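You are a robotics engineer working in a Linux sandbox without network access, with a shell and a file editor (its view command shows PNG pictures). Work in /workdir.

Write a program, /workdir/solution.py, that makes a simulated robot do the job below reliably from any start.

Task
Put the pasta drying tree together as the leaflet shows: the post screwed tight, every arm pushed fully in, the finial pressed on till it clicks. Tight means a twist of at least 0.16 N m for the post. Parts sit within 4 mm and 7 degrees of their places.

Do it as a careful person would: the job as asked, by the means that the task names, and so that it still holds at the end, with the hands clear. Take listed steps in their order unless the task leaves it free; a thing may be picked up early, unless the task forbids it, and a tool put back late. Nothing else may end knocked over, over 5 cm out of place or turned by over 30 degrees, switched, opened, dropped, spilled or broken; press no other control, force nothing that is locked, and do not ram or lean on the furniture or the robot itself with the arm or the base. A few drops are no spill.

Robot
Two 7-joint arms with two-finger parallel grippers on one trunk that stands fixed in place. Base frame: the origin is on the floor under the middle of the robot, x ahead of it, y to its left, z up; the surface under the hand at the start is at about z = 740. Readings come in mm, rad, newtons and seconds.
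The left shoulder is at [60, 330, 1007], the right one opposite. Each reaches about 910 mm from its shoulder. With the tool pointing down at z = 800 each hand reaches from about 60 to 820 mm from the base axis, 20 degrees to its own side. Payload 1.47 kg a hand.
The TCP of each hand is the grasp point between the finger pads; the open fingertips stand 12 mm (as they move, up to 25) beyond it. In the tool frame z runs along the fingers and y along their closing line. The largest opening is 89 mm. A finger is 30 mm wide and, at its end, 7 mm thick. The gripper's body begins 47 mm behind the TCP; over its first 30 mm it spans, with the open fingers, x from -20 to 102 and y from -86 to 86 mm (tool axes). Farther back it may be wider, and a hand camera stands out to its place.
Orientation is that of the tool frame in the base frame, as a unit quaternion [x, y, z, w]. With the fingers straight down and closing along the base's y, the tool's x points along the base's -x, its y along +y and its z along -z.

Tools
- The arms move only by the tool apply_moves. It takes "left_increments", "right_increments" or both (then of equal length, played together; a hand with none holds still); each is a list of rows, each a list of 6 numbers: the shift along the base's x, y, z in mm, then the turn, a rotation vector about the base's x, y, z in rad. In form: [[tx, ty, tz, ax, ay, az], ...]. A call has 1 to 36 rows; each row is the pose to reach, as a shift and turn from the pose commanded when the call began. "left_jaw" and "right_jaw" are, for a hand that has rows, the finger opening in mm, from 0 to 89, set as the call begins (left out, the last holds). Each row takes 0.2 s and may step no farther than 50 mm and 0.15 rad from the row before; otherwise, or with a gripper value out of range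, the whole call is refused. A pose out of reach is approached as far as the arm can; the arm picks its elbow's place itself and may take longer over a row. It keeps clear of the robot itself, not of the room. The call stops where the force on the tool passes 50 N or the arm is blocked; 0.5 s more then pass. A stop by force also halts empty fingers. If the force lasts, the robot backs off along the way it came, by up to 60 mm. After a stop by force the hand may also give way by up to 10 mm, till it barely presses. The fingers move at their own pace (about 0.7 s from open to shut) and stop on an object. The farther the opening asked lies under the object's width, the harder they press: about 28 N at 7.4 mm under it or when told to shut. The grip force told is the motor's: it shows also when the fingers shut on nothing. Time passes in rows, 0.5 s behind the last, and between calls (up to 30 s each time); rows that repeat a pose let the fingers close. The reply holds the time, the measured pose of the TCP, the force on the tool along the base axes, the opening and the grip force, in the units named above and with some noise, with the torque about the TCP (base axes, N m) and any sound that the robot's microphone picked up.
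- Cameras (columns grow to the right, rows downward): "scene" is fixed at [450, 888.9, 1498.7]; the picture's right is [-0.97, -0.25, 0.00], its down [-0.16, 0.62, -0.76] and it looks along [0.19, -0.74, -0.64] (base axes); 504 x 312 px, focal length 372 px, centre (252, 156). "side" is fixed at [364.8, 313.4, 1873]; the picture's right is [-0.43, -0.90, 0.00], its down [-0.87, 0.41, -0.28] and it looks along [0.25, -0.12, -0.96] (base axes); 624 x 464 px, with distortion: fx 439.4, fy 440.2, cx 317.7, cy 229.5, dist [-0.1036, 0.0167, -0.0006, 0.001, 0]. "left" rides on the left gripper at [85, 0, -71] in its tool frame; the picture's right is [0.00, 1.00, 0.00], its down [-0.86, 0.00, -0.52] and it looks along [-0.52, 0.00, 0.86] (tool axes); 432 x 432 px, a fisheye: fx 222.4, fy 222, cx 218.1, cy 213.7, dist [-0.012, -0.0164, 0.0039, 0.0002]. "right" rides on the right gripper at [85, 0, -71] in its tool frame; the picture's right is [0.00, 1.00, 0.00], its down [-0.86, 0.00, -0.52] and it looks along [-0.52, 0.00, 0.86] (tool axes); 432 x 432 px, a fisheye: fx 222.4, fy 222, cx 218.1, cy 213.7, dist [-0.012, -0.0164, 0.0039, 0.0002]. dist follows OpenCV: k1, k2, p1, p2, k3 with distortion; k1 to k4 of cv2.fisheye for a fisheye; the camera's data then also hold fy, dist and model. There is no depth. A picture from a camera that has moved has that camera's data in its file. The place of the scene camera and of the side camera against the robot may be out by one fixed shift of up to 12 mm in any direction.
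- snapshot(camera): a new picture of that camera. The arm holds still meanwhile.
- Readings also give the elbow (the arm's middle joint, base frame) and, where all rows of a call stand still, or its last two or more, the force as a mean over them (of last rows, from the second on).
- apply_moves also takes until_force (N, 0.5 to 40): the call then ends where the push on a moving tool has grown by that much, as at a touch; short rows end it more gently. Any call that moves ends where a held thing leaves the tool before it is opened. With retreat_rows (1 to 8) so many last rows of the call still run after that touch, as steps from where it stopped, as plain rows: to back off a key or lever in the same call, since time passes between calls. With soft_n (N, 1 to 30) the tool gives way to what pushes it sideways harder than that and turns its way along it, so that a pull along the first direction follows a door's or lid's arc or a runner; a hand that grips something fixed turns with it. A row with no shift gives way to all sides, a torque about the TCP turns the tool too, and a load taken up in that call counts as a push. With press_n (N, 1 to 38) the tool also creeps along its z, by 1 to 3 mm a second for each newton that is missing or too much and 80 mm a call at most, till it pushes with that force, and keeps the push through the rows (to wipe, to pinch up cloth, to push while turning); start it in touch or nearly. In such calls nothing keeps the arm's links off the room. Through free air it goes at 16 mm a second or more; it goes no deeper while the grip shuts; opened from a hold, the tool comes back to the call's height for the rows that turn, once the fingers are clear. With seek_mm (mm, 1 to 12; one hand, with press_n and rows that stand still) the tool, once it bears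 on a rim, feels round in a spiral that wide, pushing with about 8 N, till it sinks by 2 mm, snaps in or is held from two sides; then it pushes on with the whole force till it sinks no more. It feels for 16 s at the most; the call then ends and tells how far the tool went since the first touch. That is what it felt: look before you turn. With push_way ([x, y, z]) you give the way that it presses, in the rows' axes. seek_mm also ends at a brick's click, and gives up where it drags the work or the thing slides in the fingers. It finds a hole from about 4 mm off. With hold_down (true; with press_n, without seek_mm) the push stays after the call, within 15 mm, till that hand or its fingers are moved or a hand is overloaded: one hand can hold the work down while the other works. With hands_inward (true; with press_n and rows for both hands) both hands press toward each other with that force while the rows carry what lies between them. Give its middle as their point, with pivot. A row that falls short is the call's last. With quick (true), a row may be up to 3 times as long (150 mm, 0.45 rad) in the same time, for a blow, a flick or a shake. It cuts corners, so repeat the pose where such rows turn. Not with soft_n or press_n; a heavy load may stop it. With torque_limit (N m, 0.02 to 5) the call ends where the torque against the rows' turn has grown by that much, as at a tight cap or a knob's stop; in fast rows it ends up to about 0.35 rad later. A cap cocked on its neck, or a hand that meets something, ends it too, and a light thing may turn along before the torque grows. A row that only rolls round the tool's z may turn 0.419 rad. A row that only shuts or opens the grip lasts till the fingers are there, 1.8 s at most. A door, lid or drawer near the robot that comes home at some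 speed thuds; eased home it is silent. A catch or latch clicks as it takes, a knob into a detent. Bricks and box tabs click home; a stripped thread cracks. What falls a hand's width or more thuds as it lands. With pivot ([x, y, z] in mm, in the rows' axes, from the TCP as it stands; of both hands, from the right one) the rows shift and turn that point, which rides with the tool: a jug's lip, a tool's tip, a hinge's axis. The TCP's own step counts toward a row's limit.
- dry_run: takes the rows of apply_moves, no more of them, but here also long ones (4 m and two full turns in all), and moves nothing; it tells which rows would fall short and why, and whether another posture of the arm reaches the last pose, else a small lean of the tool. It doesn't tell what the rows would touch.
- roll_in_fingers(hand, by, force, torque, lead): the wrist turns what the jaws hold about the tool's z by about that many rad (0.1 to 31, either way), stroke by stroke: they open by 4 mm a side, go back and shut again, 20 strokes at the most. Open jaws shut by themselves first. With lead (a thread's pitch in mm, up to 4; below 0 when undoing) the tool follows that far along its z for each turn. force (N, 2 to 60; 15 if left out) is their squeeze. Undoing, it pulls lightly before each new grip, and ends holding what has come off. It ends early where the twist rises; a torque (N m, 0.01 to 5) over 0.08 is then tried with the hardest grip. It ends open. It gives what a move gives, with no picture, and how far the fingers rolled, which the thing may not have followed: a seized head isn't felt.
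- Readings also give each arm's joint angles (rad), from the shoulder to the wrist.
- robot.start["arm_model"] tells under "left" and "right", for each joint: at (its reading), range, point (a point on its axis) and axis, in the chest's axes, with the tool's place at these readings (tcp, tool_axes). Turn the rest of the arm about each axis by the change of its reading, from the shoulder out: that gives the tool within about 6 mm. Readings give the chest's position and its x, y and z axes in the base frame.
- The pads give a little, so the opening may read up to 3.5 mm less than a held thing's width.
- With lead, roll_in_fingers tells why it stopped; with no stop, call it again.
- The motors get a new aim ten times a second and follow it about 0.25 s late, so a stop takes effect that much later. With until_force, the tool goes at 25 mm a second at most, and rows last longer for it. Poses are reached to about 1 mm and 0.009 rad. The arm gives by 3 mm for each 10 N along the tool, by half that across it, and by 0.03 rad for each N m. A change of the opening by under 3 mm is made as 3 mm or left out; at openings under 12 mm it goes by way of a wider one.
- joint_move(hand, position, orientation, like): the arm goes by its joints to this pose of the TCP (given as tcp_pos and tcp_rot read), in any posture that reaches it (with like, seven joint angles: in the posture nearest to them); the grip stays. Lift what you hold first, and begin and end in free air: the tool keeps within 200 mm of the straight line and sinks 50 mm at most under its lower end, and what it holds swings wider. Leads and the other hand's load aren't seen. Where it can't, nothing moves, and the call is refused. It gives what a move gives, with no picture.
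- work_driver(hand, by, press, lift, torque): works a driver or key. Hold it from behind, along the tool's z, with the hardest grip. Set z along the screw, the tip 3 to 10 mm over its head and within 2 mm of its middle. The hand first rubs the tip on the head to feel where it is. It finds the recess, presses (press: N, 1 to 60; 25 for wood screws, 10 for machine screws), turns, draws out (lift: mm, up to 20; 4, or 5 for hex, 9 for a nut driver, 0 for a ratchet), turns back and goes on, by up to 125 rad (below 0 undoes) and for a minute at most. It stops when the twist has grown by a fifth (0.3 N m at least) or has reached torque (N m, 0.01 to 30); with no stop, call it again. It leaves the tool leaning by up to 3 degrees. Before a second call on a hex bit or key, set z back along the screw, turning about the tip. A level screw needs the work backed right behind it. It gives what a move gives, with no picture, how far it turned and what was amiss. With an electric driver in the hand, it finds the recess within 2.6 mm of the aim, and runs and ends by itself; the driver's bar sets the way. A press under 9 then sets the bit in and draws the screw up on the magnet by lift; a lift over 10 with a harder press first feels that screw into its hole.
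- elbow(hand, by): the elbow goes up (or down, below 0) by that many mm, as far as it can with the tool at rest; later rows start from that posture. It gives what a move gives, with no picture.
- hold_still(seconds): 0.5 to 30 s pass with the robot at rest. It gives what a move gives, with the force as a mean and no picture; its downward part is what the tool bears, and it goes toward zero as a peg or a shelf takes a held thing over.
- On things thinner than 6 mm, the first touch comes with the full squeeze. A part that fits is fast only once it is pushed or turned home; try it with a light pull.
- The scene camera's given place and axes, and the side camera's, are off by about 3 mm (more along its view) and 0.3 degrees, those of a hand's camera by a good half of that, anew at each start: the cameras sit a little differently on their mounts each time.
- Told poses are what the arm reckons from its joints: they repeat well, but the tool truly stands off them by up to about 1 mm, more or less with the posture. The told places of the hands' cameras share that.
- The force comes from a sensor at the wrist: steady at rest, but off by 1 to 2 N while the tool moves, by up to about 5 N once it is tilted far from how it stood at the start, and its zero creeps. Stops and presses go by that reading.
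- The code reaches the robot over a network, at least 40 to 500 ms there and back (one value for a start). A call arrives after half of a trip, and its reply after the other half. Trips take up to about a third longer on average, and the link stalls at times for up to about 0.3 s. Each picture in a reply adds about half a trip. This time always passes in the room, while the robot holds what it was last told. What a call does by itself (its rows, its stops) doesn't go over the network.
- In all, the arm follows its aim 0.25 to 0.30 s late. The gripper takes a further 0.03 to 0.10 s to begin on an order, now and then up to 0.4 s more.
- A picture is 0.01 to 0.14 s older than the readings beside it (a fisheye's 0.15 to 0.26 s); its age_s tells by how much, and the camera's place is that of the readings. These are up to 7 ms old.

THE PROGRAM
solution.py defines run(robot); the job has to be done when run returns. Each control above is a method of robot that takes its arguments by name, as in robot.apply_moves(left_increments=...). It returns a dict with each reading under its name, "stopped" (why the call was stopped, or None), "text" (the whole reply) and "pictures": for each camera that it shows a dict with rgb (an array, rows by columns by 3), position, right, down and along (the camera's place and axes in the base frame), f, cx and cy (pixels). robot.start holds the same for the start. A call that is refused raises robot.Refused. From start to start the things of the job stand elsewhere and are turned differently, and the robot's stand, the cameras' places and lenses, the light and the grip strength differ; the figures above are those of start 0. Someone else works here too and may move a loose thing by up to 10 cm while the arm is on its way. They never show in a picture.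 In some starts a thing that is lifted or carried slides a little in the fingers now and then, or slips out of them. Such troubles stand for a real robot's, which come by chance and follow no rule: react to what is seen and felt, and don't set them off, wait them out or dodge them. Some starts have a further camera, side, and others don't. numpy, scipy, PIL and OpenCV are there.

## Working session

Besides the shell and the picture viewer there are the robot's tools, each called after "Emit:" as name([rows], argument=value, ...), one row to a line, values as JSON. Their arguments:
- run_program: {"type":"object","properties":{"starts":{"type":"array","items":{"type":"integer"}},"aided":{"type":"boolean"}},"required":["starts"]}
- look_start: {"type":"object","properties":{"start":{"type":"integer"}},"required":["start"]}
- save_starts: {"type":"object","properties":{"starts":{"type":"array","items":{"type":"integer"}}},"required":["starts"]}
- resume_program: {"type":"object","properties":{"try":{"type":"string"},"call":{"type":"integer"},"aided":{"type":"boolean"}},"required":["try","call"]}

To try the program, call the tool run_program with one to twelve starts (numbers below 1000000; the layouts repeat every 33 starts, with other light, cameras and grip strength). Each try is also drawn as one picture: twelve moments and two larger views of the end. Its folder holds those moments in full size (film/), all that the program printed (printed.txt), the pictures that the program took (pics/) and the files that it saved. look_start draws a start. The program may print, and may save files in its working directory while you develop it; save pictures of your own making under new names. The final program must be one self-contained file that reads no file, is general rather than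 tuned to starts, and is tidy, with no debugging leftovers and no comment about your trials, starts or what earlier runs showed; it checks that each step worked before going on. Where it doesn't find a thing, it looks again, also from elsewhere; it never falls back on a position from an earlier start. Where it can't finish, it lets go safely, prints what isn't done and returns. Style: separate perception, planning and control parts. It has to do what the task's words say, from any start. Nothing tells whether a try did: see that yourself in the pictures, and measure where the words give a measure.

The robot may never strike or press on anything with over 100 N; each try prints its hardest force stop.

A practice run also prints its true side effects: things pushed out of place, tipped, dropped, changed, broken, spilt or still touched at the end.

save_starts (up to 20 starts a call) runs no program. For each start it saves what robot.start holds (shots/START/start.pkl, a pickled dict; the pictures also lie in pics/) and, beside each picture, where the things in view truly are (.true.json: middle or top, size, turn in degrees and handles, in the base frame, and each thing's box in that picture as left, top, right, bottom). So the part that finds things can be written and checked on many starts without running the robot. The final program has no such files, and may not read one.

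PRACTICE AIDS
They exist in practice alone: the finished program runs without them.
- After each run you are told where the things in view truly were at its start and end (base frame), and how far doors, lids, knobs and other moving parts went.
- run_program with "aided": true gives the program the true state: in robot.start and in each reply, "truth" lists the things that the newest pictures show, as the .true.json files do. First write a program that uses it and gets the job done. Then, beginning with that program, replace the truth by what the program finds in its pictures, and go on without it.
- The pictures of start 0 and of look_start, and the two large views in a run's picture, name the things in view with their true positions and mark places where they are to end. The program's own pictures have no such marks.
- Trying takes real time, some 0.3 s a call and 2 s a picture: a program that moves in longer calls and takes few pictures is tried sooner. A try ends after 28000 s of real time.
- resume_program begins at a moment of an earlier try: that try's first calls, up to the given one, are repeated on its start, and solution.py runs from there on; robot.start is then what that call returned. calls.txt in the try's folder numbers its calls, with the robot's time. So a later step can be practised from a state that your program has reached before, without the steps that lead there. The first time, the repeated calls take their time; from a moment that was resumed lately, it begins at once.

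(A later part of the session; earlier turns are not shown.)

```bash
cd /workdir && cat src/d_control.py && cat dev/hooks.py && cat dev/ed.py && cat dev/common.py && cat dev/rec.py
```

```text
# =============================================================================
# Control
# =============================================================================

class Hand:
    """Moves one arm, and keeps track of what its gripper holds."""

    def __init__(self, robot, side, readings):
        self.robot, self.side, self.readings = robot, side, readings
        self.arm = Arm(robot.start, side)
        self.other = None
        self.mount_error = np.zeros(3)
        self.commanded = None       # rotation and position, while they are known
        self.width = None           # of what the jaws are shut on
        self.part = None            # that it carries
        self.in_hand = None         # that part's pose in the tool frame
        self.way_out = []           # tool poses that lead back to free air, the nearest last
        self.busy = False           # whether it works on the tree together with the other hand
        self.clicked = False
        rotation = pointing(0.0, CAMERA_TILT)
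        position = np.array([390, 0.88 * self.arm.shoulder[1], TABLE + 510]) - rotation @ CAMERA_IN_TOOL
        self.lookout = self.arm.postures(rotation[None], position[None])[0][0, 0]

    def reading(self, name):
        return np.array(self.readings[f"{self.side}_{name}"], float)

    position = property(lambda self: self.reading("tcp_pos"))
    rotation = property(lambda self: Rotation.from_quat(self.reading("tcp_rot")).as_matrix())
    joints = property(lambda self: self.reading("joint angles"))
    opening = property(lambda self: float(np.clip(self.reading("gripper_width"), 0, 89)))
    force = property(lambda self: self.reading("contact_force"))
    torque = property(lambda self: self.reading("ft_torque"))
    aim = property(lambda self: self.commanded or (self.rotation, self.position))
    stays = property(lambda self: self.busy or self.part is not None)
    parked = property(lambda self: np.abs(self.joints - self.lookout).max() < 0.25)
    held_pose = property(lambda self: self.in_hand.moved(self.rotation, self.position))

    def short_of(self, seat):
        """How far the held part still has to go along its axis to take this pose."""
        return (self.held_pose.foot - seat.foot) @ seat.axis

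    def tool_balls(self):
        balls = hand_balls(self.opening)
        return np.vstack([balls, part_balls(self.part.shape, self.in_hand)]) if self.part else balls

    def balls(self, joints=None):
        return self.arm.balls((self.joints if joints is None else joints)[None], self.tool_balls())[0]

    def call(self, control, **arguments):
        try:
            reply = getattr(self.robot, control)(**arguments)
        except self.robot.Refused as refusal:
            raise Refusal(f"the {self.side} arm refused: {refusal}") from refusal
        self.readings.update(reply)
        self.clicked |= any(sound in str(reply.get("heard")) for sound in ("snap", "click"))
        if self.part and self.opening < self.width - 4.5:
            part, self.part = self.part, None
            part.lose()
            raise Slip(part, self.held_pose.foot)
        return reply

    def picture(self):
        return self.call("snapshot", camera=self.side)["pictures"][self.side]

    def run(self, rows, jaw=None, **options):
        """Play rows, which count from the commanded pose; returns why they were stopped, or None."""
        rows, before, self.commanded = np.asarray(rows, float), self.commanded, None
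        if jaw is not None:
            options[f"{self.side}_jaw"] = float(jaw)
        stopped = self.call("apply_moves", **{f"{self.side}_increments": rows.tolist()}, **options)["stopped"]
        if before and not stopped and length(before[1] + rows[-1, :3] - self.position) < 12:
            self.commanded = turn(rows[-1, 3:]) @ before[0], before[1] + rows[-1, :3]
        elif before or stopped or rows.any():
            self.commanded = self.rotation, self.position
        return stopped

    def move(self, rotation, position, pace=0.7):
        """Go straight to a pose, starting and ending gently. After a press, the first go falls short."""
        for goes_left in (0,) if self.commanded else (2, 1, 0):
            step = np.append(position - self.aim[1], turn_vector(rotation @ self.aim[0].T))
            count = int(np.clip(np.ceil(1.5 * max(length(step[:3]) / 48, length(step[3:]) / 0.145) / pace), 1, 35))
            share = np.append(np.arange(1, count + 1) / count, 1)
            stopped = self.run(np.outer(share ** 2 * (3 - 2 * share), step))
            if stopped or not goes_left or length(position - self.position) < 3:
                break
            self.commanded = None
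        if stopped or length(position - self.position) > 15:
            raise Setback(f"the {self.side} hand was held up ({stopped or 'out of reach'})")

    def advance(self, rotation, position):
        """Move, and remember the way back."""
        self.way_out.append(self.aim)
        self.move(rotation, position)

    def shift(self, vector):
        self.run([np.append(vector, np.zeros(3))])

    def feel(self, goal, force, *slow):
        """Go toward a position until a touch, slowly in these ranges of the way left; tells whether it touched."""
        way = goal - self.aim[1]
        left = np.linspace(length(way), 0, 200)
        paces = np.full(len(left), 5.0)
        for low, high in slow:
            paces[(left >= low) & (left <= high)] = 1.0
        rows = np.cumsum(length(way) / len(left) / paces)
        count = int(np.clip(np.ceil(rows[-1]), 1, 35))
        shares = np.interp(np.linspace(0, rows[-1], count + 1)[1:], rows, np.linspace(0, 1, len(left)))
        return bool(self.run(np.outer(np.append(shares, 1), np.append(way, np.zeros(3))), until_force=force))

    def press(self, way, force, **options):
        """Push with this force. The commanded pose then lies deeper than the tool by an unknown amount."""
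        if not self.run(np.zeros((5, 6)), press_n=force, push_way=list(map(float, way)), **options):
            self.commanded = None

    def roll(self, angle, step=0.4, **options):
        """Turn about the vertical through the TCP, with the tool pointing straight down."""
        count = int(np.clip(np.ceil(abs(angle) / step), 1, 35))
        rows = np.outer(np.append(np.arange(1, count + 1), count) * angle / count, np.append(np.zeros(3), UP))
        return self.run(rows, **options) if abs(angle) > 0.005 else None

    def roll_room(self, direction):
        """How far the wrist can still roll counterclockwise (1) or clockwise (-1), seen from above."""
        wrist = self.joints[6]
        room = wrist - self.arm.low[6] if direction * self.arm.roll_sign > 0 else self.arm.high[6] - wrist
        return max(room - 0.12, 0.0)

    def set_jaw(self, opening):
        for _ in range(3):
            if abs(self.opening - opening) >= 4:
                self.run(np.zeros((1, 6)), opening)

    def grip(self, width, name):
        """Shut the jaws on a thing this wide."""
        self.width = width
        self.run(np.zeros((1, 6)), 0)
        for _ in range(3):
            if self.opening > width + 1.5:
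                self.run(np.zeros((1, 6)), 0)
        if not width - 4 < self.opening < width + 2.5:
            raise Setback(f"the {self.side} hand did not get hold of the {name}")

    def release(self):
        width, self.width, self.part = self.width, None, None
        if width is not None:
            self.set_jaw(min(max(width, self.opening) + 18, 89))

    def withdraw(self):
        """Let go of anything that it does not carry, and go back to free air the way it came."""
        self.busy = False
        if not self.part:
            self.release()
        while self.way_out:
            self.move(*self.way_out.pop())

    def go_by_joints(self, joints, halvings=3):
        """Go to a posture; a move that the robot refuses as a whole is made in halves."""
        rotation, position = (value[0] for value in self.arm.forward(joints[None])[:2])
        self.commanded = None
        try:
            reply = self.call("joint_move", hand=self.side, position=position.tolist(), like=joints.tolist(),
                              orientation=Rotation.from_matrix(rotation).as_quat().tolist())
        except Refusal:
            if not halvings:
                raise
            self.go_by_joints((self.joints + joints) / 2, halvings - 1)
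            return self.go_by_joints(joints, halvings - 1)
        if reply["stopped"]:
            raise Setback(f"the {self.side} arm was held up ({reply['stopped']})")
        self.commanded = rotation, position


# dev hooks: log, record, replay.  /workdir/dev/resume.json = {"try":..., "call":...} replays that try's replies first
import pickle as _pk, json as _js, os as _os, time as _tm, traceback as _tb, functools as _ft
np.set_printoptions(precision=1, suppress=True, linewidth=220)
_T={}; _N=[0]; _clock=[0]
import builtins as _bi
_LOG=[None]
def _L(*a):
    if _LOG[0] is None: _LOG[0]=open(_T.get('logfile','log.txt'),'w')
    _bi.print(f'[{_N[0]} {_clock[0]:.0f}]',*a,flush=True,file=_LOG[0])
def print(*a,**k):
    _L('>>>',*a)
    if not str(a[0]).startswith('Arm '): _bi.print(*a,**k)
class _Rec:
    def __init__(s,robot,replay=None,upto=None):
        s.r=robot; s.old=[]; s.f=open('rec.pkl','wb') if robot else None
        s.Refused=robot.Refused if robot else type('Refused',(Exception,),{})
        if replay:
            with open(f'/workdir/runs/{replay}/rec.pkl','rb') as f:
                try:
                    while True: s.old.append(_pk.load(f))
                except EOFError: pass
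            s.start=s.old.pop(0)
            if upto is not None: s.old=[o for o in s.old if o[3]<=upto]
        else: s.start=robot.start
        if s.f: _pk.dump(s.start,s.f)
        s.note(s.start)
    def note(s,r):
        _clock[0]=r.get('clock',_clock[0])
        if r.get('truth'): _T['all']=r['truth']
    def __getattr__(s,name):
        def call(**k):
            if s.old:
                n0,k0,r,_N[0]=s.old.pop(0)
                if n0!=name: raise SystemExit(f'replay diverged at {_N[0]}: {n0} vs {name}')
            elif s.r is None: raise SystemExit('replay ended')
            else:
                try: r=getattr(s.r,name)(**k); _N[0]+=1
                except s.Refused as e: r=str(e)
            if s.f: _pk.dump((name,k,r,_N[0]),s.f); s.f.flush()
            if isinstance(r,str): _L('REFUSED',name,r,{a:np.array(b) for a,b in k.items() if 'incr' not in a}); raise s.Refused(r)
            s.note(r)
            h=k.get('hand') or k.get('camera') or ('left' if 'left_increments' in k else 'right')
            if name=='snapshot': _L('  snap',h); _T['pic']=r['pictures'][h]
            else: _L(' ',h[0].upper(),'J' if name=='joint_move' else len(k[h+'_increments']),np.array(r[h+'_tcp_pos']),'F',np.array(r[h+'_contact_force']),'Tz',r[h+'_ft_torque'][2],'w',r[h+'_gripper_width'],*[f'{a[:6]}={b}' for a,b in k.items() if a in('until_force','press_n','seek_mm','torque_limit')],'STOP '+r['stopped'][:70] if r['stopped'] else '','HEARD '+str(r['heard']) if r.get('heard') else '',
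                *(['Jerr',np.abs(np.array(r[h+'_joint angles'])-k['like']).max().round(2)] if name=='joint_move' else []))
            return r
        return call
_NAME={'base':'round tree base','post':'post','head':'drilled head','finial':'ball finial','arm':'dowel arm'}
def _err(shape,pose):
    c=pose.point(19 if shape is BASE else shape.length/2); C=[np.array(t['centre']) for t in _T.get('all',[]) if t['name']==_NAME[shape.name]]
    return '' if not C else 'ERR '+str(min((c-x for x in C),key=length))
def _wrap(owner,name,after):
    f=owner[name] if isinstance(owner,dict) else getattr(owner,name)
    def g(*a,**k):
        r=f(*a,**k); after(r,*a,**k); return r
    owner.__setitem__(name,g) if isinstance(owner,dict) else setattr(owner,name,staticmethod(g) if isinstance(owner.__dict__[name],staticmethod) else g)
_quiet=[0]
def _fp(r,views,shape,pose,ways,pivot=None,span=None):
    if _T.get('show'): _T['show'](_N[0],views,shape,pose,r)
    if not _quiet[0]: _L('    fit',shape.name,'share %.2f'%r[1],'moved',r[0].foot-pose.foot,'turn %.1f'%np.degrees(length(r[0].axis-pose.axis)),'at',r[0].foot,_err(shape,r[0]))
_wrap(globals(),'fit_part',_fp)
_find=find_parts
def find_parts(views,shape,spots,height,lying,count=1):
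    _quiet[0]+=1; r=_find(views,shape,spots,height,lying,count); _quiet[0]-=1
    _L('    find',shape.name,round(height),*[f'| {s:.2f} {p.point(shape.length/2)[:2]} {_err(shape,p)}' for s,p in r]); return r
_wrap(globals(),'fit_hole',lambda r,v,p,k,h:_L('    hole',k,'turn %.1f rise %.1f share %.2f'%(np.degrees(r[0]-h),r[1],r[2])))
_wrap(globals(),'find_hole_pattern',lambda r,*a:_L('    pattern %.0f margin %.2f'%(np.degrees(r[0]),r[1]),[t['yaw']+180 for t in _T.get('all',[]) if 'head' in t['name']]))
_wrap(globals(),'find_mount_error',lambda r,*a:_L('    mount',r[0],'%.2f'%r[1]))
_wrap(globals(),'find_table_edges',lambda r,*a:_L('    edges',np.array(r)))
_wrap(globals(),'find_leaflet',lambda r,*a:_L('    leaflet',r))
_wrap(globals(),'find_arm_pattern',lambda r,v,w:_L('    armpattern %.0f was %.0f'%(np.degrees(r[0]),np.degrees(w.hole_heading)%360),r[1]))
_wrap(globals(),'plan_site',lambda r,w,s:_L('site',w.base.pose.foot,'->',r[0],[p.shape.name for p in r[1]],r[2]))
_wrap(Eyes,'protrusion',lambda r,s,v,a:_L('    protrusion',a.hole,r and round(r,1)))
_wrap(Eyes,'triangulate',lambda r,s,v,p:_L('    triangulated',p.shape.name,p.middle,p.pose.axis*100,_err(p.shape,p.pose)))
_wrap(Job,'touch_top',lambda r,*a:_L('    proud',r))
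_wrap(Job,'push_in',lambda r,h,*a:_L('    short %.1f'%r,h.part.shape.name))
def _before(owner,name,say):
    f=getattr(owner,name)
    def g(*a,**k): _L(*say(*a,**k)); return f(*a,**k)
    setattr(owner,name,g)
_before(Job,'close_on',lambda s,g,drag=None:('GRASP',g.hand.side,g.part.shape.name,g.part.middle,'tilt',g.hold.tilt,'drop',g.hold.drop,'sense',g.hold.sense,'cost %.1f'%g.cost))
for _n in('take_stock','stand_post','screw_post','fit_head','fit_arm','push_arm','fit_finial','press_finial','look_over','inspect','finish','tighten','shift'): _before(Job,_n,lambda s,*a,_n=_n,**k:('==',_n))
if _os.path.exists('/workdir/dev/stress.json') and not _T.get('replay'):
    _SP=_js.load(open('/workdir/dev/stress.json')); _SC=Counter(); _SK={}
    _take=Job.take
    def _take2(s,g):
        n=g.part.shape.name; _SC[n]+=1; _SK.clear()
        if _SC[n] in _SP.get(n,{}).get('pin',[]): _SK['pin']=s.world
        if _SC[n] in _SP.get(n,{}).get('carries',[]):
            _SK['left']=int(np.random.default_rng(int(abs(g.part.middle[0])*10)).integers(*_SP[n]['calls']))
        return _take(s,g)
    Job.take=_take2
    _hcall=Hand.call
    def _hcall2(s,control,**k):
        r=_hcall(s,control,**k)
        if s.part and control!='snapshot' and 'pin' in _SK and _SK['pin'].base.pose is not None:
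            f=s.held_pose.foot; d=length((f-_SK['pin'].base.pose.foot)[:2]); sh=s.part.shape
            if (d<12 if sh is DOWEL else d<1.5 and f[2]<{POST:BASE_TOP,HEAD:SHOULDER,FINIAL:HEAD_TOP}[sh]+60): _SK['left']=1
        if s.part and control!='snapshot' and 'left' in _SK:
            _SK['left']-=1
            if _SK['left']<=0:
                _SK.clear(); _L('!!! test drop',s.part.shape.name); _bi.print('(test drop)')
                for jaw in (min(s.width+22,89),0): _hcall(s,'apply_moves',**{s.side+'_increments':[[0.]*6]*2,s.side+'_jaw':float(jaw)})
        return r
    Hand.call=_hcall2
_run=run
def run(robot):
    cfg=_js.load(open('/workdir/dev/resume.json')) if 'arm_model' not in robot.start else {}
    _run(_Rec(robot,cfg.get('try'),cfg.get('call')))
class Ed:
    def __init__(s,p): s.p='/workdir/'+p
    def __call__(s,a,b):
        t=open(s.p).read(); assert t.count(a)>=1,('MISSING',a); open(s.p,'w').write(t.replace(a,b))
A,B,C,D,E,H,M=(Ed(p) for p in ('src/a_model.py','src/b_perception.py','src/c_planning.py','src/d_control.py','src/e_task.py','dev/hooks.py','dev/mock.py'))
import os,sys,json,pickle,glob,time
import numpy as np
from PIL import Image
np.set_printoptions(precision=2,suppress=True,linewidth=200)
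import types
S=types.ModuleType('S'); sys.modules['S']=S
for f in sorted(glob.glob('/workdir/src/[a-e]_*.py')): exec(compile(open(f).read(),f,'exec'),S.__dict__)
globals().update({k:v for k,v in S.__dict__.items() if not k.startswith('__')})
def start(s): return pickle.load(open(f'/workdir/shots/{s}/start.pkl','rb'))
def things(s):
    T={}
    for f in sorted(glob.glob(f'/workdir/shots/{s}/pics/*.true.json')):
        for t in json.load(open(f))['things']: T[(t['name'],tuple(t['centre']))]=t
    return list(T.values())
def tool(d,h): return Rotation.from_quat(d[h+'_tcp_rot']).as_matrix(),np.array(d[h+'_tcp_pos'],float)
def pic(f):
    f=f.replace('.png',''); p=json.load(open(f+'.json')); p['rgb']=np.array(Image.open(f+'.png').convert('RGB')); return p
NAMES={'round tree base':BASE,'post':POST,'drilled head':HEAD,'ball finial':FINIAL,'dowel arm':DOWEL}
def tpose(t):
    sh=NAMES[t['name']]; c=np.array(t['centre'],float)
    if t['tilt']<10 and sh is not DOWEL: return Pose(at_height(c,t['foot_top_z'][0]),UP)
    a=level(np.radians(t['yaw'])); return Pose(c-a*sh.length/2,a)
def overlay(rgb,v,items,size=120,sc=3,gain=1.3,at=None):
    im=cv2.resize(np.clip(rgb*gain,0,255).astype(np.uint8),None,fx=sc,fy=sc,interpolation=cv2.INTER_CUBIC)
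    for (shp,q,col) in items:
        P,N=v.contour(shp.clouds(q))
        for u in v.project(P): cv2.circle(im,tuple(((u+.5)*sc-.5).round().astype(int).tolist()),1,col,-1)
    if size is None: return im
    shp,q,_=items[0]; c=(v.project(q.point(shp.length/2) if at is None else at)*sc).astype(int); h=size*sc//2
    im=np.pad(im,((h,h),(h,h),(0,0))); c=np.clip(c,0,[im.shape[1]-2*h,im.shape[0]-2*h]); return im[c[1]:c[1]+2*h,c[0]:c[0]+2*h]
def sheet(ims,nc,out='/workdir/v/m.png'):
    h=max(i.shape[0] for i in ims); w=max(i.shape[1] for i in ims); M=np.zeros((h*((len(ims)+nc-1)//nc),w*nc,3),np.uint8)
    for k,i in enumerate(ims): M[k//nc*h:k//nc*h+i.shape[0],k%nc*w:k%nc*w+i.shape[1]]=i
    Image.fromarray(M).save(out)
def handview(d,h,P=None):
    P=P or d['pictures'][h]; R,p=tool(d,h); e,sh=find_mount_error([(P,R,p,88.7)])
    v=View(P,R@e); v.hide_balls(place_balls(np.vstack([finger_balls(88.7),BODY_BALLS]),R,p)); return v
from common import *
def load(run):
    L=[]
    with open(f'/workdir/runs/{run}/rec.pkl','rb') as f:
        try:
            while True: L.append(pickle.load(f))
        except EOFError: pass
    return L[0],L[1:]
def states(run):
    s,L=load(run); st=dict(s)
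    for name,k,r,n in L:
        if isinstance(r,dict): st={**st,**r}; yield name,k,st,n
```

```bash
cd /workdir && sed -n 1,370p src/e_task.py
```

```text
# =============================================================================
# The job
# =============================================================================

TIGHT, TIGHTENING = 0.22, 0.34      # N m: the least twist to accept, and the twist to go for
WHOLE_THREAD = 2 * np.pi * (THREAD_TURNS + 0.3)
VIEWPOINTS = np.array([(600, 430, 1150), (600, -430, 1150), (650, 120, 1230), (650, -120, 1230),
                       (330, 60, 1230), (330, 500, 1100), (330, -500, 1100)], float)
GOLDEN_ANGLE = np.pi * (3 - np.sqrt(5))


class Job:
    """The leaflet's steps in their order: post, head, arms from low to high, finial."""

    def __init__(self, robot):
        readings = dict(robot.start)
        self.robot, self.world = robot, World()
        self.hands = left, right = [Hand(robot, side, readings) for side in SIDES]
        left.other, right.other = right, left
        self.eyes = Eyes(robot, self.hands, self.world)
        self.planner = Planner(self.world)
        self.room_known = self.tight = self.clicked = self.checked = False
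        self.to_turn = WHOLE_THREAD     # what the post still has to be turned, at the most
        self.proud = []                 # fitted arms that stand out
        self.station = None

    # ---- the order of work --------------------------------------------------

    def steps_left(self):
        world = self.world
        arms = len(world.fitted_arms())
        steps = [("the post is not on the base", self.stand_post, world.post.state == "fitted"),
                 ("the post is not screwed tight", self.screw_post, self.tight),
                 ("the head is not on the post", self.fit_head, world.head.state == "fitted"),
                 ("an arm is not pushed fully in", self.push_arm, not self.proud),
                 (f"only {arms} of {len(world.arms)} arms are in", self.fit_arm, arms == len(world.arms)),
                 ("the arms have not been looked over", self.look_over, self.checked),
                 ("the finial is not on the head", self.fit_finial, world.finial.state == "fitted"),
                 ("the finial has not clicked", self.press_finial, self.clicked)]
        return [(lack, step) for lack, step, done in steps if not done]

    def work(self):
        in_a_row = in_all = 0
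        while self.steps_left() and in_a_row < 10 and in_all < 40:
            try:
                if in_a_row or not self.room_known:
                    self.take_stock(put_down=in_a_row % 2 == 0)
                self.steps_left()[0][1]()
                in_a_row = 0
            except Setback as setback:
                print(f"Setback: {setback}.")
                if isinstance(setback, Slip):
                    self.world.catch(setback.part, setback.place)
                in_a_row, in_all = in_a_row + 1, in_all + 1

    def finish(self):
        """Leave nothing in the hands, take them away, and say how far the job got."""
        actions = Hand.withdraw, partial(self.put_down, for_good=True), self.park
        for action, _, hand in itertools.product(actions, range(2), self.hands):
            try:
                action(hand)
            except Setback as setback:
                print(f"While clearing up: {setback}.")
        lacks = [lack for lack, _ in self.steps_left()]
        print("Not done: " + "; ".join(lacks) + "." if lacks else "The tree is put together.")

    # ---- getting about and looking ------------------------------------------

    def travel(self, hand, joints):
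        hand.withdraw()
        if not hand.other.stays and joints is not hand.lookout:
            self.park(hand.other)
        route = self.planner.travel(hand, joints)
        if route is None:
            raise Setback(f"the {hand.side} arm has no clear way")
        for posture in route:
            hand.go_by_joints(posture)

    def park(self, hand):
        hand.withdraw()
        if not hand.parked:
            self.travel(hand, hand.lookout)

    def go_to(self, hand, path, what):
        """Bring a hand to where a path begins."""
        if path is None:
            raise Setback(f"the {hand.side} hand has no way to {what}")
        self.travel(hand, path.first)

    def way_over_tree(self, height, tilts=(0.0,)):
        """The hand that comes down best on the tree to this height, and its path."""
        self.require(self.world.base)
        for hand in self.hands:
            self.put_down(hand)
        ways = [(path.cost + 4 * tilt, hand, path) for hand in self.hands for tilt in tilts
                if (path := self.planner.way_from_above(hand, height, tilt=tilt))]
        if not ways:
            raise Setback("no hand gets over the tree")
        return min(ways, key=lambda way: way[0])[1:]

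    def come_over_tree(self, hand, path):
        """Go to where a path down on the tree begins and centre there; returns where it then ends."""
        world, planned = self.world, self.world.base.pose.foot
        self.travel(hand, path.first)
        hand.set_jaw(62)
        view = self.eyes.hand_view(hand)
        self.eyes.follow(view, world.base)
        if world.head.state == "fitted":
            self.eyes.measure_head(view, [3 * X, 3 * Y])
        positions = path.positions + world.base.pose.foot - planned
        hand.move(path.rotation, positions[STAGE])
        hand.way_out = [hand.aim]
        return positions[GOAL]

    def take_stock(self, put_down):
        """Take the empty hands back and see where everything is, from more places if need be."""
        world, self.station = self.world, None
        for hand in self.hands:
            hand.withdraw()
        for hand in sorted(self.hands, key=lambda hand: self.planner.travel(hand, hand.lookout) is None):
            if not hand.part:
                self.park(hand)
        if self.room_known:
            views = [self.eyes.hand_view(hand) for hand in self.hands]
        else:
            views, self.room_known = self.eyes.learn_room(), True
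        self.eyes.confirm(views)
        lost = [part for part in world.kit if part.pose is None]
        if not any(self.eyes.search(views) for views in itertools.chain([views], self.further_views())):
            for part in world.kit:
                part.astray |= part.pose is None
        if world.fitted_arms() and world.base.pose is not None:
            self.eyes.measure_arms(views)
        for part in lost:
            if part.astray and part.pose is not None and part is not world.base and part.state == "loose":
                self.inspect(part)
        for hand in self.hands if put_down else ():
            self.put_down(hand)

    def look_from(self, *spots):
        """Views down from these spots, by a hand that gets to all of them; none if there is no such hand."""
        for hand in sorted(self.hands, key=lambda hand: (hand.stays, length(hand.arm.shoulder - spots[0]))):
            if all(self.planner.way_to_view(hand, spot) for spot in spots):
                views = []
                for spot in spots:
                    self.go_to(hand, self.planner.way_to_view(hand, spot), "a viewpoint")
                    views.append(self.eyes.hand_view(hand))
                return views
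        return []

    def further_views(self):
        for camera in ("scene", "side"):
            if camera in self.robot.start["pictures"]:
                yield [self.eyes.fixed_view(camera)]
        yield from filter(None, map(self.look_from, VIEWPOINTS))

    def inspect(self, part):
        """Look from two sides at a part that has gone astray, for it may lie on something."""
        across = Y if part.pose.upright else unit(np.cross(UP, part.pose.axis))
        for height in (190, 280, 460):
            over = at_height(part.middle, TABLE + height)
            if views := self.look_from(over + 0.29 * height * across, over - 0.29 * height * across):
                return self.eyes.triangulate(views, part)

    @staticmethod
    def require(part):
        if part.pose is None:
            raise Setback(f"the {part.shape.name} cannot be found")

    # ---- handling parts -----------------------------------------------------

    def close_on(self, grasp, drag=None):
        """Come down on a loose part, measuring it on the way, and shut the jaws on it."""
        hand, part, hold, path = grasp.hand, grasp.part, grasp.hold, grasp.path
        self.planner.tries[hand, part, hold] += 1
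        self.travel(hand, path.first)
        hand.set_jaw(hold.opening)
        for place in (STAGE, HOVER) if length(path.positions[HOVER] - hand.position) > 35 else (HOVER,):
            if place == HOVER:
                hand.advance(path.rotation, path.positions[HOVER])
            self.eyes.follow(self.eyes.hand_view(hand), part)
            path = self.planner.way_to_take(hand, part, hold, drag, only=path.index)
            if path is None or length(turn_vector(path.rotation @ hand.rotation.T)) > 0.4:
                raise Setback(f"the {part.shape.name} has to be taken in another way")
        hand.move(path.rotation, path.positions[HOVER])
        hand.way_out.append(hand.aim)
        goal = path.positions[GOAL]
        if hand.feel(goal, 4, (0, 4)) and length(hand.position - goal) > 3:
            part.doubted = True
            raise Setback(f"the fingers touched something on their way to the {part.shape.name}")
        hand.grip(hold.width, part.shape.name)

    def take(self, grasp):
        hand, part = grasp.hand, grasp.part
        self.close_on(grasp)
        hand.in_hand = tip_first(part.shape, grasp.hold.centred(part.pose.seen_from(hand.rotation, hand.position)))
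        hand.part, part.state, part.astray = part, "held", False
        hand.way_out[1:] = [(hand.aim[0], hand.aim[1] + 18 * UP)]
        hand.withdraw()

    @staticmethod
    def leave(hand, pose, state, path):
        """Open the jaws and go away from a part that has been put in its place."""
        hand.part.pose, hand.part.state = pose, state
        hand.way_out = [(hand.aim[0], hand.position + spot - path.positions[GOAL])
                        for spot in path.positions[:GOAL:-1]]
        hand.release()
        hand.withdraw()

    def put_down(self, hand, keep_clear=None, for_good=False):
        """Put what the hand carries in a free place."""
        if hand.part:
            keep_clear = keep_clear or self.tree_disc()
            path, pose = self.planner.way_to_rest(hand, hand.part, hand.in_hand, keep_clear, for_good)
            self.go_to(hand, path, f"a free place for the {hand.part.shape.name}")
            hand.advance(path.rotation, path.positions[HOVER])
            hand.feel(path.positions[GOAL] - 6 * UP, 3, (0, 12))
            self.leave(hand, pose, "loose", path)

    def tree_disc(self):
        base = self.world.base.pose
        return [] if base is None else [at_height(base.foot, BASE.radius + 70)]

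    def shift(self, parts, keep_clear):
        """Move one of these loose parts out of these discs (x, y, radius), to where it can be taken for fitting."""
        planner, hands = self.planner, [hand for hand in self.hands if not hand.part]
        for part in parts:
            if grasp := planner.grasp(part, "shift", hands,
                                      lambda hand, in_hand: planner.way_to_rest(hand, part, in_hand, keep_clear)[0]):
                self.take(grasp)
                return self.put_down(grasp.hand, keep_clear)
        raise Setback(f"the {parts[0].shape.name} is out of reach")

    def fetch(self, part, onward):
        """Get a part into a hand, held so that onward(hand, in_hand) finds a way; returns the hand."""
        self.require(part)
        for hand in self.hands:
            if hand.part is part and onward(hand, hand.in_hand):
                return hand
            self.put_down(hand)
        toppled = part.shape is FINIAL and not part.pose.upright        # it is stood up first, for a true hold
        grasp = None if toppled else self.planner.grasp(part, "fit", self.hands, onward)
        if grasp is None:
            self.shift([part], self.tree_disc())
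            grasp = self.planner.grasp(part, "fit", self.hands, onward)
        if grasp is None:
            raise Setback(f"the {part.shape.name} cannot be brought to its place")
        self.take(grasp)
        return grasp.hand

    def bring_over(self, part, height, depth):
        """Bring a part over a pin this long on the tree's axis; returns the hand and its path."""
        world = self.world

        def way(hand, in_hand):
            return self.planner.way_to_set(hand, part.shape, in_hand, Pose(world.on_axis(height), UP), depth)

        self.require(world.base)
        hand = self.fetch(part, way)
        path = way(hand, hand.in_hand)
        self.go_to(hand, path, "the top of the tree")
        self.eyes.follow(self.eyes.hand_view(hand), world.base)
        hand.move(*tool_pose(hand.in_hand, Pose(world.on_axis(hand.held_pose.foot[2]), UP), hand.aim[0][:, 1]))
        hand.way_out = [hand.aim]
        return hand, path

    def hover(self, hand, foot):
        """Hold the carried part upright with its foot here, and see how it sits; returns the view."""
        hand.move(*tool_pose(hand.in_hand, Pose(foot, UP), hand.aim[0][:, 1]))
        view = self.eyes.hand_view(hand)
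        self.eyes.measure_held(hand, view)
        return view

    @staticmethod
    def push_in(hand, seat, depth, force):
        """Slide the held part along its axis into a seat this deep; returns how far short it stops."""
        rotation, position = tool_pose(hand.in_hand, seat, hand.aim[0][:, 1])
        hand.move(rotation, position + max(hand.short_of(seat), depth + 4) * seat.axis)
        hand.feel(position - 8 * seat.axis, force, (0, 12), (depth + 4, depth + 13))
        return hand.short_of(seat)

    def find_pin(self, hand, height, depth, spacing, count):
        """Lower the held part over a pin, at spots ever farther from the measured one; tells whether it went on.

        A touch above the pin's top means that the part has slid down in the fingers; the search then starts over.
        """
        index = 0
        for _ in range(count):
            spot = self.world.on_axis(height) + spacing * np.sqrt(index) * level(GOLDEN_ANGLE * index)
            short = self.push_in(hand, Pose(spot, UP), depth, 4)
            if short < -3.5:
                raise Setback(f"the {hand.part.shape.name} has gone down beside its pin")
            if short < depth - 4:
                self.world.place_tree(spot)
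                return True
            index += 1
            if short > depth + 1.5:
                hand.in_hand, index = hand.in_hand.shifted((depth - short) * hand.in_hand.axis), 0
            hand.shift(11 * UP)
        return False

    def stack(self, part, height, depth):
        """Set a part over a pin this long on the tree's axis; returns the hand and its path."""
        world = self.world
        hand, path = self.bring_over(part, height, depth)
        for spacing in (1.0, 1.3, 1.8):
            self.eyes.follow(self.hover(hand, world.on_axis(height + depth + 28)), world.base)
            if self.find_pin(hand, height, depth, spacing, 10):
                return hand, path
        raise Setback(f"the {part.shape.name} does not go onto its pin")

    @staticmethod
    def touch_top(hand, goal):
        """Feel down with shut fingers; returns how far over the goal they touch, or None."""
        hand.set_jaw(0)
        return hand.position[2] - goal[2] if hand.feel(goal - 5 * UP, 3, (0, 18)) else None

    # ---- the base and the post ----------------------------------------------

    def place_base(self):
        """Slide the base by its stud to where both hands reach over it."""
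        world = self.world
        for _ in range(5):
            self.require(world.base)
            site, blockers, usable = plan_site(world, np.array([hand.arm.shoulder for hand in self.hands]))
            drag = site - world.base.pose.foot
            if not usable:
                raise Setback("there is no place for the base that both hands reach")
            if length(drag) < 1:
                return
            for hand in self.hands:
                self.put_down(hand)
            if blockers:
                track = np.linspace(world.base.pose.foot, site, 8)
                self.shift(blockers, [at_height(spot, BASE.radius + 50) for spot in track])
                continue
            grasp = self.planner.grasp(world.base, "shift", self.hands, drag=drag)
            if grasp is None:
                raise Setback("the base is out of reach")
            hand = grasp.hand
            self.close_on(grasp, drag)
            start = hand.position
            try:
                hand.move(hand.aim[0], hand.aim[1] + site - world.base.pose.foot, pace=0.3)
            finally:
                moved = hand.position - start
                hand.way_out = [(rotation, position + moved) for rotation, position in hand.way_out[:1]]
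                world.place_tree(world.base.pose.foot + moved)
            hand.withdraw()
            self.eyes.follow(self.eyes.hand_view(hand), world.base)
        raise Setback("the base does not come to a good place")

    def stand_post(self):
        world = self.world
        self.place_base()
        hand, path = self.stack(world.post, BASE_TOP + THREAD_LENGTH, STUD_LENGTH - THREAD_LENGTH)
        self.leave(hand, Pose(world.on_axis(BASE_TOP + THREAD_LENGTH), UP), "fitted", path)
        self.to_turn = WHOLE_THREAD

    def screw_post(self):
        """Run the post down its thread, then tighten it while the other hand holds the base down."""
        world = self.world
        hand, path = self.way_over_tree(SHOULDER + 10)
        goal = self.come_over_tree(hand, path)
        try:
            if hand.feel(goal, 5):
                raise Setback("the fingers touched something on their way to the post")
            self.run_down(hand)
            world.place_tree(hand.position)
            self.tighten(hand)
```

```bash
cd /workdir && sed -n 370,703p src/e_task.py
```

```text
            self.tighten(hand)
        finally:
            hand.way_out = [(hand.aim[0], at_height(hand.position, path.positions[STAGE, 2]))]
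        hand.withdraw()
        hand.way_out = [hand.aim]
        proud = self.touch_top(hand, world.on_axis(SHOULDER + TENON_LENGTH + fingertip(0)))
        hand.withdraw()
        if proud is None or proud > THREAD_LENGTH / 2:
            self.to_turn = WHOLE_THREAD
            raise Setback("the post is not down on the base")
        self.tight = True

    def grip_post(self, hand):
        try:
            hand.grip(2 * POST.radius, "post")
        except Setback:
            if hand.opening < 15:
                self.world.post.lose()
            raise

    def run_down(self, hand):
        """Turn the post in long strokes. The base is free and turns along once the post is down."""
        while self.to_turn > 0:
            hand.roll(hand.roll_room(1))
            self.grip_post(hand)
            hand.shift(-UP)
            stroke = hand.roll_room(-1)
            if hand.roll(-stroke):
                raise Setback("the post does not turn")
            self.to_turn -= stroke
            hand.release()

    def tighten(self, hand):
        helper = hand.other
        away = heading_of(hand.position - helper.arm.shoulder)
        hand.roll(np.clip((away + 0.3 - heading_of(hand.rotation[:, 0])) % (2 * np.pi), 0.9, hand.roll_room(1)))
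        hand.busy = True
        path = self.planner.way_to_brace(helper)
        helper.set_jaw(0)
        self.go_to(helper, path, "the rim of the base")
        helper.advance(path.rotation, path.positions[HOVER])
        if not helper.feel(path.positions[GOAL] - 8 * UP, 3, (0, 10)):
            raise Setback("the base is not felt under the fingers")
        helper.press(-UP, 15, hold_down=True)
        for _ in range(9):
            start = hand.rotation
            twist = self.twist_post(hand)
            if twist >= TIGHT:
                print(f"The post is tight, at {twist:.2f} N m.")
                helper.withdraw()
                return
            hand.roll(turn_vector(start @ hand.rotation.T)[2])
        self.to_turn = WHOLE_THREAD
        raise Setback("the post does not get tight")

    def twist_post(self, hand):
        """Turn the post until it resists, then on in small steps; returns the twist that it bears."""
        slack, twist = hand.torque[2], 0.0
        self.grip_post(hand)
        for _ in range(14 if hand.roll(-0.8, step=0.04, torque_limit=TIGHT) else 0):
            hand.roll(-0.012)
            twist = hand.torque[2] - slack
            if twist >= TIGHTENING:
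                break
        hand.release()
        return twist

    # ---- the head and the arms ----------------------------------------------

    def fit_head(self):
        world = self.world
        hand, path = self.stack(world.head, SHOULDER, TENON_LENGTH)
        if abs(hand.held_pose.foot[2] - SHOULDER) > 3:
            hand.press(-UP, 12)
            self.eyes.measure_held(hand, self.eyes.hand_view(hand))
        if hand.held_pose.foot[2] - SHOULDER > 4:
            raise Setback("the head does not go all the way down")
        self.leave(hand, Pose(world.on_axis(SHOULDER), UP), "fitted", path)

    def fit_arm(self):
        """Fit an arm to the lowest empty hole, and look whether it is fully in."""
        world = self.world
        self.require(world.base)
        holes = sorted(set(range(len(world.arms))) - {arm.hole for arm in world.fitted_arms()})
        hand = self.fetch_arm(holes)
        arm, path = hand.part, self.face_hole(hand, hand.in_hand, holes[0])
        try:
            home = self.insert_arm(hand, holes[0])
        except Slip as slip:
            if length((slip.place - world.base.pose.foot)[:2]) < HEAD.radius - 5:
                self.note_in_hole(arm, holes[0])
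            raise
        self.note_in_hole(arm, holes[0])
        self.leave(hand, arm.pose, "fitted", path)
        protrusion = self.eyes.protrusion([self.eyes.hand_view(hand)], arm)
        if protrusion is None:
            self.miss(arm)
        if home and protrusion < 2.5:
            self.proud.remove(arm)
        print(f"Arm {arm.hole + 1} is in its hole.")

    def note_in_hole(self, arm, hole):
        """An arm is in a hole, and counts as standing out until it is seen not to."""
        arm.state, arm.hole = "fitted", hole
        self.world.turn_head(self.world.hole_heading)
        self.proud.append(arm)

    def miss(self, arm):
        self.proud = [other for other in self.proud if other is not arm]
        arm.lose()
        raise Setback("an arm has not stayed in its hole")

    def fetch_arm(self, holes):
        """Get an arm into a hand and settle which hand holds the head; returns the hand with the arm."""
        world, planner = self.world, self.planner
        for _ in range(4):
            for hand in self.hands:
                if hand.part:
                    self.station = planner.station(hand, hand.in_hand, holes)
                    if self.station:
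                        return hand
                    self.put_down(hand)
            arms = [arm for arm in world.parts("loose") if arm.shape is DOWEL]
            if not arms:
                raise Setback("no further arm can be found")
            if station := self.station:
                hand = station.holder.other
                own = [arm for arm in arms if arm.middle[1] * np.sign(hand.arm.shoulder[1]) > 0]
                if grasp := self.best_arm(own, hand, lambda *held: planner.way_to_hole(*held, holes[0], station)):
                    self.take(grasp)
                    return hand
                self.leave_station()
            grasps = [grasp for hand in self.hands if (grasp := self.best_arm(arms, hand))]
            for grasp in sorted(grasps, key=lambda grasp: grasp.cost):
                if planner.station(grasp.hand, tip_first(DOWEL, grasp.hold.in_hand()), holes):
                    self.take(grasp)
                    break
            else:
                self.shift(arms, self.tree_disc())
        raise Setback("no arm can be brought to the head")

    def best_arm(self, arms, hand, onward=None):
        grasps = [self.planner.grasp(arm, "fit", [hand], onward) for arm in arms]
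        return min(filter(None, grasps), key=lambda grasp: grasp.cost, default=None)

    def leave_station(self):
        self.station = None
        for hand in self.hands:
            hand.withdraw()

    def face_hole(self, hand, in_hand, hole):
        """Bring the hand before the head, and have the other turn a hole toward it; returns the way in."""
        world, station, holder = self.world, self.station, hand.other
        path = self.planner.way_to_hole(hand, in_hand, hole, station)
        self.go_to(hand, path, "the head")
        if not holder.busy:
            hand.busy = True
            self.come_over_tree(holder, station.holder_path)
            if holder.feel(world.on_axis(holder_height(world)), 4):
                raise Setback("the fingers touched something on their way to the head")
            holder.busy = True
        if world.hole_heading is None:
            self.find_holes(hand)
        self.turn_head(wrap(station.heading - world.hole_heading - HOLE_ANGLES[hole]))
        return path

    def find_holes(self, hand):
        """Look at the bare head from the side, turning it if its holes do not show well."""
        heading = self.station.heading
        hand.advance(hand.aim[0], hand.aim[1] - 110 * level(heading) + 25 * UP)
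        for _ in range(4):
            view = self.eyes.hand_view(hand)
            self.eyes.measure_head(view, [2 * level(heading + np.pi / 2)])
            if self.eyes.measure_holes(view):
                return hand.withdraw()
            self.turn_head(1.2)
        raise Setback("the holes in the head cannot be made out")

    def turn_head(self, angle):
        """Turn the head on its tenon. The holder ends as it began, and presses the tree onto the table."""
        world, holder = self.world, self.station.holder
        holder.release()
        self.eyes.measure_head(self.eyes.hand_view(holder), [2 * X, 2 * Y])
        holder.move(self.station.holder_path.rotation, world.on_axis(holder_height(world)))
        top = holder.way_out[0][1][2]
        try:
            run_up = np.sign(angle) * min(abs(angle), holder.roll_room(-np.sign(angle)))
            holder.roll(-run_up)
            holder.grip(2 * HEAD.radius, "head")
            start = holder.rotation
            holder.roll(angle, step=0.2)
            if world.hole_heading is not None:
                world.turn_head(world.hole_heading + heading_of(holder.rotation[:, 0]) - heading_of(start[:, 0]))
            if abs(angle - run_up) > 0.05:
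                holder.release()
                holder.roll(run_up - angle)
                holder.grip(2 * HEAD.radius, "head")
        finally:
            holder.way_out = [(holder.aim[0], at_height(holder.position, top))]
        holder.shift(-2.5 * UP)

    def insert_arm(self, hand, hole):
        """Push the held arm into a hole; tells whether it went to the bottom.

        If it meets the rim it has slid in the fingers: it is measured anew, then tried higher and lower.
        """
        world, eyes = self.world, self.eyes

        def stand_off(gap):
            seat = world.arm_pose(hole)
            return tool_pose(hand.in_hand, seat.shifted((HOLE_DEPTH + gap) * seat.axis), hand.aim[0][:, 1])

        hand.advance(*stand_off(45))
        for attempt, pitch in enumerate((0, 0, -0.024, 0.024, -0.048, 0.048, -0.072)):
            if attempt < 2:
                hand.move(*stand_off(12), pace=0.4)
                view = eyes.hand_view(hand)
                eyes.measure_head(view, [2 * np.cross(UP, world.arm_pose(hole).axis)])
                eyes.measure_held(hand, view, touched=attempt > 0)
                rise, measured = attempt * eyes.measure_hole(view, hole), hand.in_hand
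            hand.in_hand = measured.turned(pitch * Y, ARM_GRIP)
            seat = world.arm_pose(hole).shifted(rise * UP)
            short = self.push_in(hand, seat, HOLE_DEPTH, 5)
            if 3 < short < HOLE_DEPTH - 6:
                hand.press(-seat.axis, 7)
                short = hand.short_of(seat)
            if short < 10:
                return -6.5 < short < 3
            if short > HOLE_DEPTH - 6 and attempt == 0:
                hand.in_hand = hand.in_hand.shifted((HOLE_DEPTH - short) * hand.in_hand.axis)
            hand.way_out[1:] = [stand_off(12)]
        raise Setback("the arm does not go into its hole")

    def push_arm(self):
        """Push home an arm that stands out, with shut fingers on its end."""
        world, arm = self.world, self.proud[0]
        self.require(world.base)
        if not (self.station and self.planner.way_to_hole(self.station.holder.other, PUSHING, arm.hole, self.station)):
            self.leave_station()
            stations = [self.planner.station(hand, PUSHING, [arm.hole]) for hand in self.hands]
            self.station = min(filter(None, stations), key=lambda station: station.cost, default=None)
        if self.station is None:
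            raise Setback("the arm that stands out cannot be reached")
        hand = self.station.holder.other
        hand.set_jaw(0)
        path = self.face_hole(hand, PUSHING, arm.hole)
        if self.eyes.protrusion([self.eyes.hand_view(hand)], arm) is None:
            self.miss(arm)
        rotation, position = tool_pose(PUSHING, world.arm_pose(arm.hole), path.rotation[:, 1])
        outward, position = level(heading_of(arm.pose.axis)), position - ARM_DROOP * DOWEL.length * UP
        hand.advance(rotation, position + 30 * outward)
        touched = hand.feel(position - 6 * outward, 5, (0, 14))
        if touched and (hand.position - position) @ outward > 2:
            hand.press(-outward, 7)
        short = (hand.position - position) @ outward
        hand.withdraw()
        if not touched or short > 3:
            raise Setback("the arm does not go fully in")
        self.proud.remove(arm)

    def look_over(self):
        """See from above that every arm is still fully in."""
        world, eyes = self.world, self.eyes
        self.require(world.base)
        self.leave_station()
        for hand in self.hands:
            self.put_down(hand)
            hand.set_jaw(0)
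        over = world.on_axis(HEAD_TOP + 200)
        views = self.look_from(over + 35 * Y, over - 35 * Y) or self.look_from(over - 80 * X)
        if not views:
            raise Setback("no hand gets over the tree to look at it")
        eyes.follow(views[0], world.base)
        eyes.measure_arms(views)
        for arm in world.fitted_arms():
            protrusion = eyes.protrusion(views, arm)
            if protrusion is None:
                self.miss(arm)
            if protrusion > 1.8:
                self.proud.append(arm)
        self.checked = True

    # ---- the finial ---------------------------------------------------------

    def fit_finial(self):
        self.leave_station()
        for hand in self.hands:
            hand.clicked = False
        hand, path = self.bring_over(self.world.finial, HEAD_TOP, PEG_LENGTH)
        self.find_peg(hand)
        self.press_till_click(hand, (10, 14, 18))
        self.leave(hand, Pose(self.world.on_axis(HEAD_TOP), UP), "fitted", path)

    def find_peg(self, hand):
        """Set the finial on its peg, which is measured with the finial held beside it."""
        world = self.world
        for spacing in (0.4, 0.5, 0.7):
            beside = world.on_axis(HEAD_TOP + PEG_LENGTH + 20) - 45 * level(heading_of(hand.rotation[:, 0]))
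            self.eyes.measure_head(self.hover(hand, beside), [3 * X, 3 * Y], above=140)
            if self.find_pin(hand, HEAD_TOP, PEG_LENGTH, spacing, 20):
                return
        raise Setback("the finial does not go onto its peg")

    def press_till_click(self, hand, forces):
        for force in forces:
            if not hand.clicked:
                hand.press(-UP, force)
        if hand.clicked:
            print("The finial has clicked.")
            self.clicked, self.checked = True, False

    def press_finial(self):
        """Press on the ball with shut fingers, harder than the grip could."""
        finial = self.world.finial
        hand, path = self.way_over_tree(HEAD_TOP + FINIAL.length + fingertip(0), (0.0, 0.15, 0.3))
        proud = self.touch_top(hand, self.come_over_tree(hand, path))
        if proud is None:
            finial.lose()
        elif proud > PEG_LENGTH - 2:
            finial.state, finial.pose = "loose", finial.pose.shifted(proud * UP)
        if finial.state != "fitted":
            raise Setback("the finial is not on its peg")
        self.press_till_click(hand, (18, 25, 32, 38))
        hand.withdraw()
        if not self.clicked:
            raise Setback("the finial does not click")


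def run(robot):
    job = Job(robot)
    try:
        job.work()
    finally:
        job.finish()
```

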